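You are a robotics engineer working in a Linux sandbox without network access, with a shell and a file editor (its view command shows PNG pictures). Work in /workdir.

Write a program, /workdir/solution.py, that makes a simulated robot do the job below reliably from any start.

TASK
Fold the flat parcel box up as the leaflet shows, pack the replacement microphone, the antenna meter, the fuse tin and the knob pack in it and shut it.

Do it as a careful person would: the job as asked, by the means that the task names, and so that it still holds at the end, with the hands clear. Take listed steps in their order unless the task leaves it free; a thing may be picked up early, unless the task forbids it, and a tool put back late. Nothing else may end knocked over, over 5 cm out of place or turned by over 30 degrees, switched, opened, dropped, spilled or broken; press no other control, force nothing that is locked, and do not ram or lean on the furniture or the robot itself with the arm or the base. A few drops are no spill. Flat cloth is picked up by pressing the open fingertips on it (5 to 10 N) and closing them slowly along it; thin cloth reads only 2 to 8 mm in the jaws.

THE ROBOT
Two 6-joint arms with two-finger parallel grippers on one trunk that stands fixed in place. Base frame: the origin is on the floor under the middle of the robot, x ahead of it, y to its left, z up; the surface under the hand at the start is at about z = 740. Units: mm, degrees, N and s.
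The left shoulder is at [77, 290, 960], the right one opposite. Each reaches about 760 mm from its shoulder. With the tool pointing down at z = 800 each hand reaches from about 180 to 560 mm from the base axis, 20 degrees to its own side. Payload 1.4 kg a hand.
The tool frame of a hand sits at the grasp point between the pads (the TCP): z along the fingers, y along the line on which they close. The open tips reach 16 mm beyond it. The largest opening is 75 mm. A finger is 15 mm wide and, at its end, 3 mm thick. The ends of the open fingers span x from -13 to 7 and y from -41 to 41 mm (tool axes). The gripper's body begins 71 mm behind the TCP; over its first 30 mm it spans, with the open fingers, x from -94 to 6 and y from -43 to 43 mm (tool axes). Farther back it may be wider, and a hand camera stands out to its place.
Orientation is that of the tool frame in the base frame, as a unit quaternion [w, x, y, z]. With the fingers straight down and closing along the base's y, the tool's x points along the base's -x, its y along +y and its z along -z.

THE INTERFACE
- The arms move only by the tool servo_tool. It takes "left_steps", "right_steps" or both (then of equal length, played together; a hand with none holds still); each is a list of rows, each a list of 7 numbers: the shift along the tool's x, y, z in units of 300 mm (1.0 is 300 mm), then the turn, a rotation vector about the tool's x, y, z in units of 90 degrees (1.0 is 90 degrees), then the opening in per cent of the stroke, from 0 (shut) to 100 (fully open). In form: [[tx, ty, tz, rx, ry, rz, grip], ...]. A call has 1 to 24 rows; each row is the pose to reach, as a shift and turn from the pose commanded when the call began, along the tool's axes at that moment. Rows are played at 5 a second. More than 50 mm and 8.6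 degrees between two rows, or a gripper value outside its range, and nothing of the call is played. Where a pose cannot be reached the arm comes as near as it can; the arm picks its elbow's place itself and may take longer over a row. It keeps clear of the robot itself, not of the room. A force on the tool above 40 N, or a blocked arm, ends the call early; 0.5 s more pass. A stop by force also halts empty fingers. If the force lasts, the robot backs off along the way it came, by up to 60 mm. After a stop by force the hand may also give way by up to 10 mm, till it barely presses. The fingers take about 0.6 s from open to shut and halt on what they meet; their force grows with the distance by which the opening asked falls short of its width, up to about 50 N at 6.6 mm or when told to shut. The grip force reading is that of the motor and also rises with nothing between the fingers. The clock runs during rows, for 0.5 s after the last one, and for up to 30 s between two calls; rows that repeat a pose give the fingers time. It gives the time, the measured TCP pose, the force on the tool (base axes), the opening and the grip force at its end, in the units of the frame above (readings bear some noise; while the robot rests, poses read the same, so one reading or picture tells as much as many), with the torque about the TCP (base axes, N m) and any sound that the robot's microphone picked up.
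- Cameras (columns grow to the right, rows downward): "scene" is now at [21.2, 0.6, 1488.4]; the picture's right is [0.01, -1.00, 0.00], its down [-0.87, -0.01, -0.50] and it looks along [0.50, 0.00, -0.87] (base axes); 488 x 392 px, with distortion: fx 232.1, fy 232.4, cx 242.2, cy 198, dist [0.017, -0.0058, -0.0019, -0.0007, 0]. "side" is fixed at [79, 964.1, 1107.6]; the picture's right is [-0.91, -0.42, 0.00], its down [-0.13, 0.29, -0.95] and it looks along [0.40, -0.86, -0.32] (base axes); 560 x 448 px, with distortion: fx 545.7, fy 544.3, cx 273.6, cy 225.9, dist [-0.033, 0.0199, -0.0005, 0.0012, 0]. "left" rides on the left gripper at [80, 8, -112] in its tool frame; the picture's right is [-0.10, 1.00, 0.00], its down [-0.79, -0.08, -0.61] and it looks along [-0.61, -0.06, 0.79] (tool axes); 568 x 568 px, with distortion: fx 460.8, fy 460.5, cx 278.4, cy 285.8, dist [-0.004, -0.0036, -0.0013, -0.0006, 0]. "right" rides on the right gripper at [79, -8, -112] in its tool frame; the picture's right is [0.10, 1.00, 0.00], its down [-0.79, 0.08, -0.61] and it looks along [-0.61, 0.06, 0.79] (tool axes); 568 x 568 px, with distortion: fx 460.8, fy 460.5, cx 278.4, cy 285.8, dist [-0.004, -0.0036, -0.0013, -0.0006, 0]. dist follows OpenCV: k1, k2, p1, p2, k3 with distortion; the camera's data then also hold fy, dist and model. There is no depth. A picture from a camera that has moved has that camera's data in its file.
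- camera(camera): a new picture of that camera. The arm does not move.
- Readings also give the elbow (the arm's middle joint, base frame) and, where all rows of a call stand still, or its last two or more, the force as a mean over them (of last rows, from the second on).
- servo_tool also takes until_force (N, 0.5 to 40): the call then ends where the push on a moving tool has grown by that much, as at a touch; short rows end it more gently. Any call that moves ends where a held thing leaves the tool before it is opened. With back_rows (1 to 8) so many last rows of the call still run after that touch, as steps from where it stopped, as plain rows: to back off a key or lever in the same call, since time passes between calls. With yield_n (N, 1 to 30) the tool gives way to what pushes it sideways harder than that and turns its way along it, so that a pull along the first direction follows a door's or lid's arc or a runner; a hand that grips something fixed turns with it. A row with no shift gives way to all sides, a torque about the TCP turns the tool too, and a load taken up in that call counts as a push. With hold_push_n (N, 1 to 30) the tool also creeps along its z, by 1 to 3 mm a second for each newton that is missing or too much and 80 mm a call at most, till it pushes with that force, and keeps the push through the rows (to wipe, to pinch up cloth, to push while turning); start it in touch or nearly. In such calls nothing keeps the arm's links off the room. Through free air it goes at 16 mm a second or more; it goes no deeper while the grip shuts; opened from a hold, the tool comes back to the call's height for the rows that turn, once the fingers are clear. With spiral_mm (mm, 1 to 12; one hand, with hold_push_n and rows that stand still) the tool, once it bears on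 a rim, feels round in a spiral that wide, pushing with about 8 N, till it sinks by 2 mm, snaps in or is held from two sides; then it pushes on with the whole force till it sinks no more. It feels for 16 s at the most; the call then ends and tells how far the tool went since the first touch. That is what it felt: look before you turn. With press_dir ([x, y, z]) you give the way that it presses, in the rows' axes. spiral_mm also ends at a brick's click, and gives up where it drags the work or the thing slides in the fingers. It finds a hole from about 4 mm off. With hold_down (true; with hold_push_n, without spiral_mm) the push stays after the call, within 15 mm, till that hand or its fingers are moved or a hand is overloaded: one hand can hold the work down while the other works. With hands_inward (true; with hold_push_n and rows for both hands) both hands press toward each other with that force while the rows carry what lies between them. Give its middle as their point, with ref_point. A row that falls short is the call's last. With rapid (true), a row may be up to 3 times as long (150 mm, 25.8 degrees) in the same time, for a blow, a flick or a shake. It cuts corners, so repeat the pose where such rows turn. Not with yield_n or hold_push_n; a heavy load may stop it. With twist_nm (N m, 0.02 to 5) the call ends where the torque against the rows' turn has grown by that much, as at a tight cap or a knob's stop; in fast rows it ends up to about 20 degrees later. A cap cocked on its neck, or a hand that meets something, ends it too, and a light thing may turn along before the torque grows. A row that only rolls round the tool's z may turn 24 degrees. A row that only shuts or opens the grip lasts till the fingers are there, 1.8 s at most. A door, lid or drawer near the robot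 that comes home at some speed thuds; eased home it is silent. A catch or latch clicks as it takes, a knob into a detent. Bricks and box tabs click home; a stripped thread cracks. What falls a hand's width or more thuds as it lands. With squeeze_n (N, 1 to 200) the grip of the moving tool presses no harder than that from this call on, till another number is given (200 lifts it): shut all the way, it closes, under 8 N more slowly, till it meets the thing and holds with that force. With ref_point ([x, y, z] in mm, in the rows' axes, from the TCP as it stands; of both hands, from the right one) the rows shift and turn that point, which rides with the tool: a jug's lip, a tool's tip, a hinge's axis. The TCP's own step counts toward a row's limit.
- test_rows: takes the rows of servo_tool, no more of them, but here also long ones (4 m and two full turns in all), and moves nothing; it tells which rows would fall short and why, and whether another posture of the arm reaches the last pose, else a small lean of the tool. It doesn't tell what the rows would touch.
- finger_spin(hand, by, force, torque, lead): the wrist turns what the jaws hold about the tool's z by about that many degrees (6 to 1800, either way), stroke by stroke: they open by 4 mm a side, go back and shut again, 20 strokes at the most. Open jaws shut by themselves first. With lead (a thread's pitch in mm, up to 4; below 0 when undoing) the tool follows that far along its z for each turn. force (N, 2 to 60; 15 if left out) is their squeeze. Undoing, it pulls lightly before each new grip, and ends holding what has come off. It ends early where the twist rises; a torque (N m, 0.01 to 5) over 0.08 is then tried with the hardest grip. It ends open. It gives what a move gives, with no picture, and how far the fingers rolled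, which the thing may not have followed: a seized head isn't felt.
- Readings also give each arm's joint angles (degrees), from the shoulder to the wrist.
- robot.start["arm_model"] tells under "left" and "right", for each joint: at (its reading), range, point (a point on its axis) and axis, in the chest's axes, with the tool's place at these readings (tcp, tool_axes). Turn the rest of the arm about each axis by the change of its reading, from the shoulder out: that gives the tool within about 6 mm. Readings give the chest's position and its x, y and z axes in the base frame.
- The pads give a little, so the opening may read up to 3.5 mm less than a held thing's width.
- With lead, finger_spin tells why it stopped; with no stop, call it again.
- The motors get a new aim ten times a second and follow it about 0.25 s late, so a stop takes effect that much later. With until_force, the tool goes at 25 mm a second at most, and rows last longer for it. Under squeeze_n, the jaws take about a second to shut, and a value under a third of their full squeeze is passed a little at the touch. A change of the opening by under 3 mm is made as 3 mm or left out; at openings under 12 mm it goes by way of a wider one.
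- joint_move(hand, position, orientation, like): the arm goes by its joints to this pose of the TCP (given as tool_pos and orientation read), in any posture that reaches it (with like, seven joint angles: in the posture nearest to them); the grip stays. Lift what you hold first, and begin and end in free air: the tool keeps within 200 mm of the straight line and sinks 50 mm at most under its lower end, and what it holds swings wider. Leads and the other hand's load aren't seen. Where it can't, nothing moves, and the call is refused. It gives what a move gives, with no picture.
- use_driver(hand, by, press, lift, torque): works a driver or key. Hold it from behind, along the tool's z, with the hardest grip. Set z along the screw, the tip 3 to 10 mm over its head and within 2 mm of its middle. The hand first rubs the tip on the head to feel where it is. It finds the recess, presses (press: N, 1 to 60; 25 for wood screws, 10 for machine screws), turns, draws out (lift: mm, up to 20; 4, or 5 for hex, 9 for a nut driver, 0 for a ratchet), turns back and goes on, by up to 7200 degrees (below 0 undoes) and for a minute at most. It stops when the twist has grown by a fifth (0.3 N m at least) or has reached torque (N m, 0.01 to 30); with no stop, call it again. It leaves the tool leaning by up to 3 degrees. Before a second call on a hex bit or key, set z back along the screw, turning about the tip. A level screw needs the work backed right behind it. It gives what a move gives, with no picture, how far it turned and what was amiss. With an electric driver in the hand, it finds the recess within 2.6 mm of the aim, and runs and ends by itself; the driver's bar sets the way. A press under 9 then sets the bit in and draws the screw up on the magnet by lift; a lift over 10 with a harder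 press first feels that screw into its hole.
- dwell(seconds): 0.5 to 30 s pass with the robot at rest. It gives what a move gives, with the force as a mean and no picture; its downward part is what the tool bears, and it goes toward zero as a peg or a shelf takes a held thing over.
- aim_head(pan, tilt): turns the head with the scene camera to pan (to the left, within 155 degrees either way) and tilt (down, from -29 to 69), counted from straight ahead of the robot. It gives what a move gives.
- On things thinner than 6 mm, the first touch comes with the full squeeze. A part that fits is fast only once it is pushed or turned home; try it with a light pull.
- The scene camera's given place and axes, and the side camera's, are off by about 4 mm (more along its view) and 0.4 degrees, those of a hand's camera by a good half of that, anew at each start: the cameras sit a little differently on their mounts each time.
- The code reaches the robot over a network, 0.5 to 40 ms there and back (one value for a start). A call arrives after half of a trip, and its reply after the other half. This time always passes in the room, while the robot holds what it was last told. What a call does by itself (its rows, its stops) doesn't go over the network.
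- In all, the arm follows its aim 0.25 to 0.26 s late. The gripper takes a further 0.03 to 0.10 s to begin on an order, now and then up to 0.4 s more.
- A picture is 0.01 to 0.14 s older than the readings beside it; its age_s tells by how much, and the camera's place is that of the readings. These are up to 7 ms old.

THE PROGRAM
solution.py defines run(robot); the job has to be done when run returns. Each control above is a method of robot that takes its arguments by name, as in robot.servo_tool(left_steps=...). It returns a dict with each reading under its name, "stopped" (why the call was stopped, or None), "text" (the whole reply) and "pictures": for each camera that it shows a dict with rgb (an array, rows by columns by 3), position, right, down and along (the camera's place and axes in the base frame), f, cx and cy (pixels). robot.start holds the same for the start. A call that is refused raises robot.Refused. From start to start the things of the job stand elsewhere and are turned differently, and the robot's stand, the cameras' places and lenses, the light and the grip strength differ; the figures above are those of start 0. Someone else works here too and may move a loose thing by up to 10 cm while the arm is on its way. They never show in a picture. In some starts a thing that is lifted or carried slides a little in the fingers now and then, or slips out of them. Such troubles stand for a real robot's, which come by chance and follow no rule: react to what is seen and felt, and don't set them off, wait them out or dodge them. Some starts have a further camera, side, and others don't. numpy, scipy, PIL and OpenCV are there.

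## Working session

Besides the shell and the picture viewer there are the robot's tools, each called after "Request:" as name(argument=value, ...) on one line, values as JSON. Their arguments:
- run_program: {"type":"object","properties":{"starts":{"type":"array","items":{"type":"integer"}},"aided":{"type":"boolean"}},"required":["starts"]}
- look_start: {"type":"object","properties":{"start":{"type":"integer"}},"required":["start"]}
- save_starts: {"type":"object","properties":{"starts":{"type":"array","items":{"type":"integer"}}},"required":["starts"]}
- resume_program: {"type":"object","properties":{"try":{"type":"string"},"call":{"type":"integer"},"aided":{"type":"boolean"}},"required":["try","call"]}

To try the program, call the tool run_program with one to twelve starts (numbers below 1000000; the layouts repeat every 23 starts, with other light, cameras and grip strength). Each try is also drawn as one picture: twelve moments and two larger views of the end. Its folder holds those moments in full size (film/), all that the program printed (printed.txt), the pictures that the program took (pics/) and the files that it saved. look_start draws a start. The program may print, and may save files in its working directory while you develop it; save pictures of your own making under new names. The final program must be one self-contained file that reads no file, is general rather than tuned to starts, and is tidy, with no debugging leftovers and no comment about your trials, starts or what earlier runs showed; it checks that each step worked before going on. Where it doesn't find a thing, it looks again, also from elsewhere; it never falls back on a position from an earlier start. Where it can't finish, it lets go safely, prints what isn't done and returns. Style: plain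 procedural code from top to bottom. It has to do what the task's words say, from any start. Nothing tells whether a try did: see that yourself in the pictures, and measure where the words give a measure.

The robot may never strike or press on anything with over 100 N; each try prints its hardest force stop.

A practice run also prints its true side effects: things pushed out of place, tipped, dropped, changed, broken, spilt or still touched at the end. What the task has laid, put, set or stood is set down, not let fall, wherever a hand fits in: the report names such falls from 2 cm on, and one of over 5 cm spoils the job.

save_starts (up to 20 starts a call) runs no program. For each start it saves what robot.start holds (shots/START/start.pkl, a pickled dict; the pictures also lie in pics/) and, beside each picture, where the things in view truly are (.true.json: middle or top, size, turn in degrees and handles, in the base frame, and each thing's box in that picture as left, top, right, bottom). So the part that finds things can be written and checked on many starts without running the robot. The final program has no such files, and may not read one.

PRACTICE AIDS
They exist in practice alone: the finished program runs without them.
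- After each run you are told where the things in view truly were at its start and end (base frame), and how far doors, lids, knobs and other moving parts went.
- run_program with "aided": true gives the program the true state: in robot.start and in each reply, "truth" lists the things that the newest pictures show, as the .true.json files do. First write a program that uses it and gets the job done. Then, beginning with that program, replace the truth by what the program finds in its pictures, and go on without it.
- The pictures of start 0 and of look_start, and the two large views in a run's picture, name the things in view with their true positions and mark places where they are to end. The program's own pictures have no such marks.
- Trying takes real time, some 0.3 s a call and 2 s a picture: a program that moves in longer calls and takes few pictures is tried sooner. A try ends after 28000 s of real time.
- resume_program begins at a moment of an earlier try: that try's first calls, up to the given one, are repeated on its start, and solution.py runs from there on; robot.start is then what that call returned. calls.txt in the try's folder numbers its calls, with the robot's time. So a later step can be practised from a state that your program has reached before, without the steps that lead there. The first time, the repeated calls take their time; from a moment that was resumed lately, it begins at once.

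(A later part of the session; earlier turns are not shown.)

```bash
cd /workdir && cat src/c_see.py src/cc_track.py
```

```text
# ---------------------------------------------------------------- the box

def mirrored(half):
    return half + [(-u, v) for u, v in half[::-1]]


# Box frame: u away from the robot, v toward the lid, z up from the table.
# Each panel: its parent, a point of its crease, the crease's axis and its outline on the flat blank.
PANELS = {
    'base': (None, None, None, mirrored([(96.5, -79), (96.5, 79)])),
    'front': ('base', (0, -79), (-1, 0), mirrored([(97, -140.2), (97, -79)])),
    'top': ('front', (0, -140.2), (-1, 0), mirrored([(93.7, -146.7), (93.7, -140.2)])),
    'inner': ('top', (0, -146.7), (-1, 0), mirrored(
        [(37, -205.5), (38, -208.5), (68, -208.5), (69, -205.5), (91, -205.5), (93.5, -146.7)])),
    'back': ('base', (0, 79), (1, 0), mirrored([(97, 79), (97, 140.2)])),
    'lid': ('back', (0, 140.2), (1, 0), mirrored([(91.5, 140.2), (91.5, 288.3)])),
    'flap': ('lid', (0, 288.3), (1, 0), mirrored([(87, 288.3), (76, 341.3)])),
}
for end, e in (('near', -1), ('far', 1)):
    PANELS[end + ' side'] = ('base', (96.5 * e, 0), (0, -e),
                             [(u * e, v) for u, v in [(96.5, -75.8), (157.6, -75.8), (157.6, 75.8), (96.5, 75.8)]])
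    for wall, w in (('front', -1), ('back', 1)):
        PANELS['%s %s ear' % (end, wall)] = (end + ' side', (0, 75.8 * w), (w, 0), [
            (u * e, v * w) for u, v in [(99, 75.8), (155.5, 75.8), (155.5, 115), (145.5, 135.6), (99, 135.6)]])
    PANELS[end + ' wing'] = ('lid', (91.5 * e, 0), (0, -e), [(u * e, v) for u, v in [
        (91.5, 146.5), (102, 148), (114, 156), (128, 174), (145, 204), (145, 261), (91.5, 282)]])
BLANK = np.array(mirrored([
    (0, -205.5), (37, -205.5), (38, -208.5), (68, -208.5), (69, -205.5), (91, -205.5), (93.7, -140.2),
    (97, -140.2), (97, -135.6), (145.5, -135.6), (155.5, -115), (155.5, -75.8), (157.6, -75.8), (157.6, 75.8),
    (155.5, 75.8), (155.5, 115), (145.5, 135.6), (97, 135.6), (97, 140.2), (91.5, 140.2), (91.5, 146.5),
    (102, 148), (114, 156), (128, 174), (145, 204), (145, 261), (91.5, 282), (91.5, 288.3), (87, 288.3),
    (76, 341.3), (0, 341.3)]))
CREASES = [[(-96, -79), (96, -79)], [(-96, 79), (96, 79)], [(-96, 140.2), (96, 140.2)], [(-90, 288.3), (90, 288.3)]]
for e in (-1, 1):
    CREASES += [[(96.5 * e, -76), (96.5 * e, 76)], [(91.5 * e, 150), (91.5 * e, 280)],
                [(36 * e, -71.4), (70 * e, -71.4)]]
    for w in (-1, 1):
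        CREASES += [[(100 * e, 75.8 * w), (154 * e, 75.8 * w)], [(98.3 * e, 78 * w), (98.3 * e, 134 * w)]]
CARD = 2.7
CARD_COLOUR = np.array([174., 142, 104])


def heading(pose=None):
    return rot(Z, (S['box'] if pose is None else pose)[2])


def way(u, v, z):
    return heading() @ [u, v, z]


def to_room(points, pose=None):
    pose = S['box'] if pose is None else pose
    return np.asarray(points, float) @ heading(pose).T + [pose[0], pose[1], TABLE]


def place(u, v, z):
    return to_room([u, v, z])


def folded(name, fold):
    """The turn and shift that bring a panel of the flat blank to its place, with the creases at these angles."""
    parent, point, axis, outline = PANELS[name]
    if parent is None:
        return np.eye(3), 1.5 * Z
    R, shift = folded(parent, fold)
    bend, point = rot([*axis, 0], fold[name]), np.r_[point, 0]
    return R @ bend, shift + R @ (point - bend @ point)


def on_panel(name, point, along, camera, **angles):
    """A tool pose given on a panel of the flat blank: its place, the fingers' direction and the camera's side."""
    R, shift = folded(name, {**S['fold'], **angles})
    return to_room(R @ point + shift), frame(heading() @ R @ along, heading() @ R @ camera)


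def along_line(corners, step):
    """Points along a line of corners on the flat blank, with the normal to the right of each."""
    points, normals = [], []
    corners = np.asarray(corners, float)
    for a, b in zip(corners[:-1], corners[1:]):
        length = np.linalg.norm(b - a)
        for s in np.arange(3, length - 2.9, step) if length >= 8 else []:
            points.append([*a + (b - a) * s / length, CARD])
            normals.append([(b - a)[1] / length, -(b - a)[0] / length, 0])
    return np.array(points), np.array(normals)


# ---------------------------------------------------------------- cameras

NAILS = np.array([[5.9, -39.2, 15], [5.9, 39.2, 15]])      # the open fingers' corners that the camera sees


def hand_mount(hand, error):
    s = SIDE[hand]
    right = unit([-.098 * s, .995, 0])
    along = unit([-.6126, -.06 * s, .7882])
    return error[:3] + [80, 8 * s, -112.3], turn(error[3:]) @ np.array([right, np.cross(along, right), along]).T


def hand_camera(hand, q, arm=None):
    """True place and axes of a hand's camera at the joint readings q."""
    arm = arm or ARM[hand]
    p, R = forward(hand, q + arm['offset'])[:2]
    spot, axes = hand_mount(hand, arm['mount'])
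    return p + arm['shift'] + R @ spot, R @ axes


def nudged(camera, by):
    """A camera shifted and turned about a point near the fingertips."""
    p, C = camera
    R = turn(by[3:])
    return p + 140 * (C[:, 2] - R @ C[:, 2]) + by[:3], R @ C


def project(picture, points, camera=None):
    p, C = camera or picture['camera']
    local = (points - p) @ C
    depth = np.maximum(local[..., 2], 1.)
    x, y = np.clip(local[..., 0] / depth, -2, 2), np.clip(local[..., 1] / depth, -2, 2)
    k1, k2, p1, p2, k3 = picture['dist']
    r2 = x * x + y * y
    bulge = 1 + r2 * (k1 + r2 * (k2 + r2 * k3))
    return np.stack([picture['f'] * (x * bulge + 2 * p1 * x * y + p2 * (r2 + 2 * x * x)) + picture['cx'],
                     picture['fy'] * (y * bulge + p1 * (r2 + 2 * y * y) + 2 * p2 * x * y) + picture['cy']], -1)


def prepare(picture, name, arms):
    """A picture with its camera's true place, its colours and the parts of it that the robot hides."""
    rgb = gaussian_filter(picture['rgb'].astype(np.float32), (.8, .8, 0)) * S['gains'].get(name, 1)
    light = rgb.mean(-1)
    axes = np.array([picture['right'], picture['down'], picture['along']]).T
    picture = dict(picture, name=name, arms=arms, smooth=rgb, light=np.log(light + 5),
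                   brown=(rgb[..., 0] - rgb[..., 2]) / (light + 15),
                   camera=hand_camera(name, arms[name][0]) if name in SIDE else (np.array(picture['position']), axes))
    picture['hidden'] = covered(picture)
    size = .25 if name in SIDE else 1
    picture['card'] = cv2.resize(card_mask(picture), None, fx=size, fy=size, interpolation=cv2.INTER_AREA)
    return picture


def balance(picture):
    """Gains that give the card, the warmest large thing on the table, the same colour in every camera."""
    xs, ys = np.arange(220, 700, 6.), np.arange(-150, 700, 6.)
    rgb = overhead(picture, picture['smooth'] * (picture['hidden'] == 0)[..., None], xs, ys)
    rgb = rgb[rgb.min(-1) > 25]
    if len(rgb) > 300:
        warmth = np.log(rgb[:, 0] / rgb[:, 2])
        card = np.median(rgb[np.abs(warmth - np.percentile(warmth, 92)) < .1], axis=0)
        S['gains'][picture['name']] = np.float32(CARD_COLOUR / card * card.mean() / CARD_COLOUR.mean())


def photo(name):
    picture = call('camera', camera=name)['pictures'][name]
    arms = {hand: (joints(hand), opening(hand)) for hand in SIDE}
    if name not in S['gains']:
        balance(prepare(picture, name, arms))
    return prepare(picture, name, arms)


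def sample(image, pixels):
    return map_coordinates(image, [pixels[..., 1], pixels[..., 0]], order=1, mode='nearest')


def in_view(picture, pixels, border=6):
    return ((pixels > border) & (pixels < np.array(picture['light'].shape[::-1]) - 1 - border)).all(-1)


def card_mask(picture):
    """+1 where the picture shows card, -1 where it shows something else, 0 where the fingers hide it."""
    return np.where(picture['hidden'] > 0, 0, np.where(picture['brown'] > .33, 1, -1)).astype(np.float32)


def overhead(picture, image, xs, ys, height=0.):
    """An image redrawn as seen from above, one pixel for each of the places xs by ys."""
    grid = np.stack(np.meshgrid(xs, ys, [TABLE + height], indexing='ij'), -1)[:, :, 0]
    pixels = project(picture, grid).astype(np.float32)
    return cv2.remap(image, pixels[..., 0], pixels[..., 1], cv2.INTER_LINEAR)


def match_blank(picture, yaws):
    """The pose at which the blank's outline best covers the card in a picture, and the share covered."""
    xs, ys = np.arange(-300, 1200, 4.), np.arange(-900, 1300, 4.)
    seen = overhead(picture, card_mask(picture), xs, ys, CARD)
    best = (-np.inf, None)
    for yaw in yaws:
        shape = np.zeros((191, 191), np.uint8)
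        corners = (BLANK @ rot(Z, yaw)[:2, :2].T)[:, ::-1] / 4 + 95
        cv2.fillPoly(shape, [np.round(corners).astype(np.int32)], 1)
        pattern = 2. * shape - cv2.dilate(shape, np.ones((11, 11)))
        score = cv2.matchTemplate(seen, pattern.astype(np.float32), cv2.TM_CCORR) / shape.sum()
        i, j = np.unravel_index(score.argmax(), score.shape)
        best = max(best, (score[i, j], (xs[i + 95], ys[j + 95], yaw)), key=lambda pair: pair[0])
    return np.array(best[1], float), best[0]


def find_marks(picture, camera, points, normals, reach, line):
    """Search across the blank's rim (or, with line, its creases) for where the picture shows it."""
    at = project(picture, points, camera)
    tangent = project(picture, points + np.cross(Z, normals), camera) - at
    tangent /= np.linalg.norm(tangent, axis=1, keepdims=True) + 1e-9
    across = tangent[:, ::-1] * [1, -1]
    across *= np.sign(((project(picture, points + normals, camera) - at) * across).sum(1, keepdims=True))
    s = np.arange(-reach - 6, reach + 6.1, .5)
    strip = (at[:, None, None] + across[:, None, None] * s[:, None, None]
             + tangent[:, None, None] * np.arange(-3, 3.1, 1.5)[:, None])
    if line:
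        strength = gaussian_filter1d(sample(picture['light'], strip).mean(-1), 5, order=2) / .0003
    else:
        card = picture['brown'] * np.exp(picture['light'] / 2)
        strength = -gaussian_filter1d(sample(card, strip).mean(-1), 2, order=1) / .12
    strength[sample(picture['hidden'], strip).any(-1)] = 0
    strength[:, :12] = strength[:, -12:] = 0
    k = (strength * np.exp(-.5 * (s / reach) ** 2)).argmax(1)
    before, peak, after = (strength[np.arange(len(k)), k + i] for i in (-1, 0, 1))
    good = in_view(picture, at) & (peak > 1) & (np.minimum(before, after) > 0)
    shift = s[k] + np.clip((after - before) / np.maximum(2 * peak - before - after, 1e-6), -2, 2) / 4
    return good, at + across * shift[:, None], across * (.6 if line else 1)


def blank_marks(picture, camera, pose, reach):
    """Points of the flat blank, the pixels where they are seen and the direction in which that is known."""
    groups = [along_line(BLANK, 4)]
    if reach <= 12 and picture['name'] in SIDE:
        groups.append([np.vstack(part) for part in zip(*(along_line(line, 6) for line in CREASES))])
    found = []
    for line, (points, normals) in enumerate(groups):
        good, pixels, across = find_marks(picture, camera, to_room(points, pose), normals @ heading(pose).T, reach, line)
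        found.append((points[good], pixels[good], across[good]))
    return [np.vstack(part) for part in zip(*found)]


def misfit(picture, camera, pose, marks):
    points, pixels, across = marks
    return ((project(picture, to_room(points, pose), camera) - pixels) * across).sum(1)


def fit_view(picture, pose):
    """Marks of the flat blank in a hand's picture whose camera may be some degrees off, or None."""
    weights = picture['card']
    rim = to_room(along_line(BLANK, 4)[0], pose)
    trials = []
    for spin in range(-9, 10, 3):
        camera = nudged(picture['camera'], np.r_[0, 0, 0, picture['camera'][1][:, 2] * spin])
        shape = np.zeros(np.array(weights.shape) + 48, np.uint8)
        cv2.fillPoly(shape, [np.round(project(picture, rim, camera) / 4 + 24).astype(np.int32)], 1)
        score = cv2.matchTemplate(shape.astype(np.float32), weights, cv2.TM_CCORR)
        trials.append((score.max(), spin, np.array(np.unravel_index(score.argmax(), score.shape)) - 24))
    _, spin, shift = max(trials, key=lambda trial: trial[0])
    p, C = picture['camera']
    tilt = C @ [-np.degrees(4 * shift[0] / picture['f']), np.degrees(4 * shift[1] / picture['f']), spin]
    by = np.r_[140 * (turn(tilt) @ C[:, 2] - C[:, 2]), tilt]
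    for reach in (24, 16, 12, 8, 5, 4):
        marks = blank_marks(picture, nudged(picture['camera'], by), pose, reach)
        by = least_squares(lambda x: np.r_[misfit(picture, nudged(picture['camera'], x), pose, marks),
                                           x[:3] / 10, x[3:] / 4],
                           by, loss='cauchy', f_scale=max(.7, reach / 6)).x
    errors = np.abs(misfit(picture, nudged(picture['camera'], by), pose, marks))
    return marks if len(errors) > 90 and np.median(errors) < .5 else None


def find_nails(hand, pictures):
    """The pixels of the open fingers' corners, from several pictures with changing background."""
    if len(pictures) < 4:
        return None
    light = np.percentile([picture['smooth'].mean(-1) for picture in pictures], 70, axis=0)
    seen = []
    for x, y in project(pictures[0], NAILS, hand_mount(hand, np.zeros(6))).astype(int):
        patch = cv2.resize(light[y - 30:y + 40, x - 30:x + 30], None, fx=4, fy=4, interpolation=cv2.INTER_CUBIC)
        dark, bright = np.percentile(patch, 5), np.median(patch[:20])
        rows, columns = np.nonzero(patch < (dark + bright) / 2)
        if bright < 2 * dark or rows.min() < 8:
            return None
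        top = rows <= rows.min() + 10
        seen.append([x - 30.4 + columns[top].mean() / 4, y - 30.4 + rows.min() / 4])
    return hand, pictures[0], np.array(seen)


def calibrate(hands, views):
    """Fit the joints' offsets, the arms' places, the cameras' mounts and the blank's pose to the views."""
    spread = np.r_[[1.] * 3, [3.] * 3, 12, 2.5, 8, [1.5] * 3, [.25] * 3]

    nails = [find_nails(hand, [picture for picture, marks in views if picture['name'] == hand]) for hand in hands]
    nails = [found for found in nails if found]

    def unpack(x):
        return {hand: dict(offset=y[:6], shift=y[6:9], mount=y[9:])
                for hand, y in zip(hands, x[3:].reshape(-1, 15))}

    def errors(x):
        arms = unpack(x)
        parts = [misfit(picture, hand_camera(picture['name'], picture['arms'][picture['name']][0], arms[picture['name']]), x[:3], marks)
                 for picture, marks in views if picture['name'] in hands]
        parts += [8 * (project(picture, NAILS, hand_mount(hand, arms[hand]['mount'])) - seen).ravel()
                  for hand, picture, seen in nails]
        known = np.r_[(x[:3] - S['first seen']) / [6, 6, 1], (x[3:].reshape(-1, 15) / spread).ravel()]
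        return np.r_[np.concatenate(parts) / 8, known]

    x = np.r_[S['box'], np.concatenate([ARM[hand][key] for hand in hands for key in ('offset', 'shift', 'mount')])]
    x = least_squares(errors, x, loss='soft_l1').x
    S['box'] = x[:3]
    for hand, values in unpack(x).items():
        ARM[hand].update(values)
    return np.median(np.abs(errors(x))) * 8



# ---------------------------------------------------------------- following the box as it is folded

NAMES = list(PANELS)
CUT, CREASE, SLOT = range(3)


def outline_marks():
    """Points on the panels' edges: panel, kind, place on the flat blank and outward normal."""
    rows = [(0, SLOT, u * e, -71.4, 0, 1) for u in range(40, 68, 6) for e in (-1, 1)]
    for index, (name, (parent, point, axis, outline)) in enumerate(PANELS.items()):
        corners = np.array(outline, float)
        hinges = [(other, np.array(panel[1]), np.array(panel[2])) for other, panel in PANELS.items()
                  if name in (other, panel[0]) and panel[0]]
        for a, b in zip(corners, np.roll(corners, -1, 0)):
            length = np.linalg.norm(b - a)
            normal = np.array([b[1] - a[1], a[0] - b[0]]) / max(length, 1e-9)
            normal *= np.sign(cv2.contourArea(corners.astype(np.float32), True))
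            for share in (np.arange(int(length / 6)) + .5) / max(int(length / 6), 1) if length > 9 else []:
                p = a + (b - a) * share
                on = [other for other, at, axis in hinges if abs((p - at) @ axis[::-1]) < .1
                      and cv2.pointPolygonTest(np.array(PANELS[other][3], np.float32), tuple(p), True) > -.2]
                if on in ([], [name]):
                    rows.append((index, CREASE if on else CUT, *p, *normal))
    rows = np.array(rows)
    level = np.zeros((len(rows), 1))
    return rows[:, 0].astype(int), rows[:, 1], np.c_[rows[:, 2:4], level], np.c_[rows[:, 4:], level]


MARK_PANEL, MARK_KIND, MARK_POINT, MARK_NORMAL = outline_marks()
STENCILS = [cv2.fillPoly(np.zeros((700, 700), np.uint8), [np.round(np.array(panel[3]) + 350).astype(np.int32)], 1)
            for panel in PANELS.values()]


def panel_frames(pose, fold):
    """For every panel, the turn and shift from the flat blank to its place in the room."""
    frames = {'base': (heading(pose), to_room(1.5 * Z, pose))}
    for name, (parent, point, axis, outline) in list(PANELS.items())[1:]:
        R, shift = frames[parent]
        bend, point = turn(np.r_[axis, 0] * fold[name]), np.r_[point, 0]
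        frames[name] = R @ bend, shift + R @ (point - bend @ point)
    return [np.array(part) for part in zip(*frames.values())]


def lay(frames, panels, points, shifted=True):
    return np.einsum('nij,nj->ni', frames[0][panels], points) + shifted * frames[1][panels]


def covered(picture):
    """Where the robot's own hands and arms hide the room in a picture."""
    mask = np.zeros(picture['light'].shape, np.uint8)
    for hand, (q, gap) in picture['arms'].items():
        if hand == picture['name']:
            mount = hand_mount(hand, ARM[hand]['mount'])
            finger = [(17, -7, 3), (-20, -36, 9), (-54, -62, 23), (-72, -62, 23)]
            for s in (-1, 1):
                for pair in zip(finger[:-1], finger[1:]):
                    corners = [(x, s * (gap / 2 + y), z) for z, back, thick in pair for x in (7, back) for y in (0, thick)]
                    cv2.fillConvexPoly(mask, cv2.convexHull(project(picture, np.array(corners), mount).astype(np.int32)), 1)
            mask[int(picture['cy']) + 134:] = 1
        else:
            middles, radii = balls(hand, q + ARM[hand]['offset'], gap)
            middles = middles + ARM[hand]['shift']
            depths = (middles - picture['camera'][0]) @ picture['camera'][1][:, 2]
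            for at, radius, depth in zip(project(picture, middles).astype(int), radii, depths):
                if depth > 40:
                    cv2.circle(mask, tuple(at.tolist()), int((radius + 5) * picture['f'] / depth), 1, -1)
    return cv2.dilate(mask, np.ones((9, 9) if picture['name'] in SIDE else (3, 3)))


def visible_marks(picture, camera, frames, fold, chosen):
    """Of the chosen marks, those in sight: their numbers, places on the blank, pixels, directions and looks."""
    index = np.nonzero(chosen)[0]
    panels, kinds, outward = MARK_PANEL[index], MARK_KIND[index], MARK_NORMAL[index]
    eyes = np.einsum('nji,nj->ni', frames[0], camera[0] - frames[1])
    faces = np.sign(eyes[:, 2])
    parents = np.array([NAMES.index(panel[0] or 'base') for panel in PANELS.values()])[panels]
    half = np.radians([fold.get(name, 0.) for name in NAMES])[panels, None] / 2
    inside = (faces[panels] > 0) & (faces[parents] > 0)
    crease = kinds == CREASE
    flat = crease & (np.abs(half[:, 0]) < .1) & (faces[panels] == faces[parents])
    bisector = np.cos(half) * Z - np.sin(half) * outward
    offset = np.where(crease[:, None], bisector * np.where(inside[:, None], 1 / np.cos(np.minimum(half, 1)), -1),
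                      faces[panels, None] * Z)
    points = MARK_POINT[index] + 1.5 * offset
    places = lay(frames, panels, points)
    rays = np.einsum('mji,nj->mni', frames[0], places - camera[0])
    share = -eyes[:, 2, None] / np.where(np.abs(rays[..., 2]) < 1e-6, 1e-6, rays[..., 2])
    hits = np.clip(eyes[:, None, :2] + share[..., None] * rays[..., :2] + 350.5, 0, 699).astype(int)
    hidden = np.zeros(len(index), bool)
    for panel, stencil in enumerate(STENCILS):
        hidden |= ((stencil[hits[panel, :, 1], hits[panel, :, 0]] > 0) & (share[panel] > 0) & (panels != panel)
                   & ((1 - share[panel]) * np.linalg.norm(rays[panel], axis=1) > 1) & ~(crease & (parents == panel)))
    at = project(picture, places, camera)
    tangent = project(picture, lay(frames, panels, points + np.cross(Z, outward)), camera) - at
    scale = np.linalg.norm(tangent, axis=1, keepdims=True) + 1e-9
    across = tangent[:, ::-1] * [1, -1] / scale
    away = np.where((crease & ~flat)[:, None], -bisector, outward)
    across *= np.sign(((project(picture, lay(frames, panels, points + away), camera) - at) * across).sum(1) + 1e-9)[:, None]
    band = ((project(picture, lay(frames, panels, points - 3 * offset), camera) - at) * across).sum(1)
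    keep = ~hidden & in_view(picture, at) & (sample(picture['hidden'], at) == 0) & ((places - camera[0]) @ camera[1][:, 2] > 30)
    parts = dict(index=index, points=points, at=at, across=across, band=np.maximum(band, 0) * (kinds == CUT),
                 line=flat | (kinds == SLOT), rim=(kinds == CUT) | (crease & (faces[panels] != faces[parents])),
                 length=3 * scale[:, 0])
    return {key: part[keep] for key, part in parts.items()}


def profiles(picture, marks, reach):
    """How much the picture looks like each mark's edge, at every half pixel across it."""
    s = np.arange(-reach - 5, reach + 5.1, .5)
    along = marks['across'][:, ::-1] * [1, -1] * np.clip(marks['length'], 1.5, 8)[:, None]
    strip = (marks['at'][:, None, None] + marks['across'][:, None, None] * s[:, None, None]
             + along[:, None, None] * np.linspace(-1, 1, 5)[:, None])
    outer = strip + (marks['across'] * marks['band'][:, None])[:, None, None]
    slope = lambda key, pixels: gaussian_filter1d(sample(picture[key], pixels).mean(-1), 1.5, order=1) * 2
    step = (np.tanh(np.abs(slope('light', strip)) / .08) + np.tanh(np.abs(slope('light', outer)) / .08)) / 2
    rim = np.tanh(np.maximum(-slope('brown', outer), 0) / .08)
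    line = np.tanh(np.maximum(gaussian_filter1d(sample(picture['light'], strip).mean(-1), 4, order=2), 0) / .0012)
    score = np.where(marks['line'][:, None], .7 * line, .7 * step + rim * marks['rim'][:, None]) - .25
    score[sample(picture['hidden'], strip[:, :, 2]) > 0] = 0
    return s[10:-10], score[:, 10:-10]


RIMS = [np.c_[points, np.zeros(len(points))] for points in (
    np.vstack([np.linspace(a, b, int(np.linalg.norm(np.subtract(b, a)) / 15) + 1, endpoint=False)
               for a, b in zip(panel[3], panel[3][1:] + panel[3][:1])]) for panel in PANELS.values())]


def moved_by(creases):
    """Which marks lie on panels that these creases move."""
    def hangs(name):
        return name in creases or (name != 'base' and hangs(PANELS[name][0]))
    return np.array([hangs(name) for name in NAMES])[MARK_PANEL]


def likeness(picture, camera, pose, fold, chosen, weight):
    """How well the box, so placed and folded, explains the edges and the card's colour in a picture."""
    frames = panel_frames(pose, fold)
    marks = visible_marks(picture, camera, frames, fold, chosen)
    score = 0.
    if len(marks['at']):
        s, found = profiles(picture, marks, 4 if picture['name'] in SIDE else 1)
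        found = ((found + .25) * np.exp(-.5 * (s / s[-1]) ** 2)).max(1)
        score = weight * np.where(MARK_KIND[marks['index']] == CUT, np.interp(found, (.15, .55, 1.4), (-1.5, 0, 1)),
                                  np.interp(found, (.05, .28, 1.2), (-1, 0, 1))).sum()
    shrink = len(picture['card']) / len(picture['light'])
    shape = np.zeros(picture['card'].shape, np.uint8)
    for R, shift, rim in zip(*frames, RIMS):
        pixels = (project(picture, rim @ R.T + shift, camera) + .5) * shrink - .5
        cv2.fillPoly(shape, [np.round(pixels * 8).astype(np.int32)], 1, shift=3)
    return score + (.15 if shrink < 1 else .3) * picture['card'][shape > 0].sum()


def shift_box(picture, pose, fold, chosen, spread):
    """The pose within some spread of the given one at which most of the box's edges fall on the picture's."""
    camera, frames = picture['camera'], panel_frames(pose, fold)
    marks = visible_marks(picture, camera, frames, fold, chosen)
    if len(marks['at']) < 12:
        return pose
    places = lay(frames, MARK_PANEL[marks['index']], marks['points'])
    middle = places.mean(0)
    slopes = np.array([((project(picture, places + step, camera) - marks['at']) * marks['across']).sum(1)
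                       for step in (X, Y, np.radians(np.cross(Z, places - middle)))])
    steps = np.linspace(-2.5, 2.5, 31) * spread
    trials = np.stack(np.meshgrid(steps, steps, steps[::3] / 5), -1).reshape(-1, 3)
    s, found = profiles(picture, marks, int(min(np.abs(trials @ slopes).max(), 80)) + 2)
    found = gaussian_filter1d(found, max(1., np.abs(slopes[:2]).mean() * spread / 4))
    cells = np.clip(np.round((trials @ slopes - s[0]) * 2).astype(int), 0, len(s) - 1)
    score = found[np.arange(len(found)), cells].sum(1) - ((trials * [1, 1, 5] / spread) ** 2).sum(1)
    dx, dy, spin = trials[score.argmax()]
    return np.r_[(rot(Z, spin) @ (to_room(0 * Z, pose) - middle) + middle)[:2] + [dx, dy], pose[2] + spin]


def scan_creases(picture, camera, pose, fold, ranges):
    """The angles within these ranges that fit best. A crease and the one that hangs on it are tried together."""
    fold = dict(fold)
    for name in [name for name in NAMES if name in ranges]:
        group = [name] + [other for other in ranges if (name, other) in (('back', 'lid'), ('front', 'inner'))]
        chosen = moved_by(group)
        spans = [ranges[key] for key in group]
        for count in (9, 7, 7) if len(group) > 1 else (int(np.ptp(spans) / 2) + 3, 5):
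            grids = [np.linspace(*span, count) for span in spans]
            trials = np.stack(np.meshgrid(*grids), -1).reshape(-1, len(group))
            if len(group) > 1 and name == 'back':
                trials[:, 1] -= trials[:, 0] - trials[:, 0].mean()
            weight = min(1., 2.5 / (grids[0][1] - grids[0][0])) ** 2
            scores = [likeness(picture, camera, pose, {**fold, **dict(zip(group, trial))}, chosen, weight)
                      - 1e-3 * np.abs(trial - [fold[key] for key in group]).sum() for trial in trials]
            best = trials[np.argmax(scores)]
            spans = [(angle - 1.3 * (grid[1] - grid[0]), angle + 1.3 * (grid[1] - grid[0])) for angle, grid in zip(best, grids)]
        fold.update(zip(group, best))
    return fold


def fit_box(picture, pose, fold, ranges, spread):
    """Fit the box's pose and its creases' angles to a picture."""
    loose = [name for name in NAMES if name in ranges or (abs(fold.get(name, 0)) > 5 and name not in ('top', 'inner'))]
    before = np.r_[pose, 0, 0, 0, [fold[name] for name in loose]]
    doubt = np.r_[spread, spread, spread / 5, 2, .6, .6, [np.ptp(ranges[name]) / 3 if name in ranges else 1.5 for name in loose]]
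    unpack = lambda x: (nudged(picture['camera'], np.r_[0, 0, x[3:6], 0]), x[:3], {**fold, **dict(zip(loose, x[6:]))})
    x = before.copy()
    x[:3] = shift_box(picture, pose, fold, ~moved_by(ranges), spread)
    scale = 1. if picture['name'] in SIDE else .4
    for attempt in range(2):
        angles = scan_creases(picture, *unpack(x), ranges)
        x[6:] = [angles[name] for name in loose]
        for reach in 7 * scale, 4 * scale, 3 * scale:
            camera, at, angles = unpack(x)
            marks = visible_marks(picture, camera, panel_frames(at, angles), angles, MARK_PANEL >= 0)
            if len(marks['at']) < 10:
                return None
            s, found = profiles(picture, marks, round(reach))
            k = (found * np.exp(-.5 * (s / reach) ** 2)).argmax(1)
            strength = np.clip(found[np.arange(len(k)), k], 0, 1)
            seen = marks['at'] + marks['across'] * s[k, None]

            def errors(x):
                camera, at, angles = unpack(x)
                places = lay(panel_frames(at, angles), MARK_PANEL[marks['index']], marks['points'])
                misses = ((project(picture, places, camera) - seen) * marks['across']).sum(1) / scale / 1.5
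                return np.r_[np.arcsinh(misses) * np.sqrt(strength) / 2, (x - before) / doubt]

            fit = least_squares(errors, x, max_nfev=8)
            x = fit.x
    camera, at, angles = unpack(x)
    matched = found[:, np.abs(s) <= 2 * scale].max(1) > .15
    unsure = np.sqrt(np.diag(np.linalg.inv(fit.jac.T @ fit.jac)))
    shares = {name: matched[moved_by([name])[marks['index']]] for name in ranges}
    return dict(pose=at, fold=angles, camera=camera, lift=x[3], share=matched.mean(), count=matched.sum(),
                unsure=dict(zip(loose, unsure[6:]), pose=unsure[:2].max()),
                shares={name: part.sum() / max(len(part), 6) for name, part in shares.items()})
```

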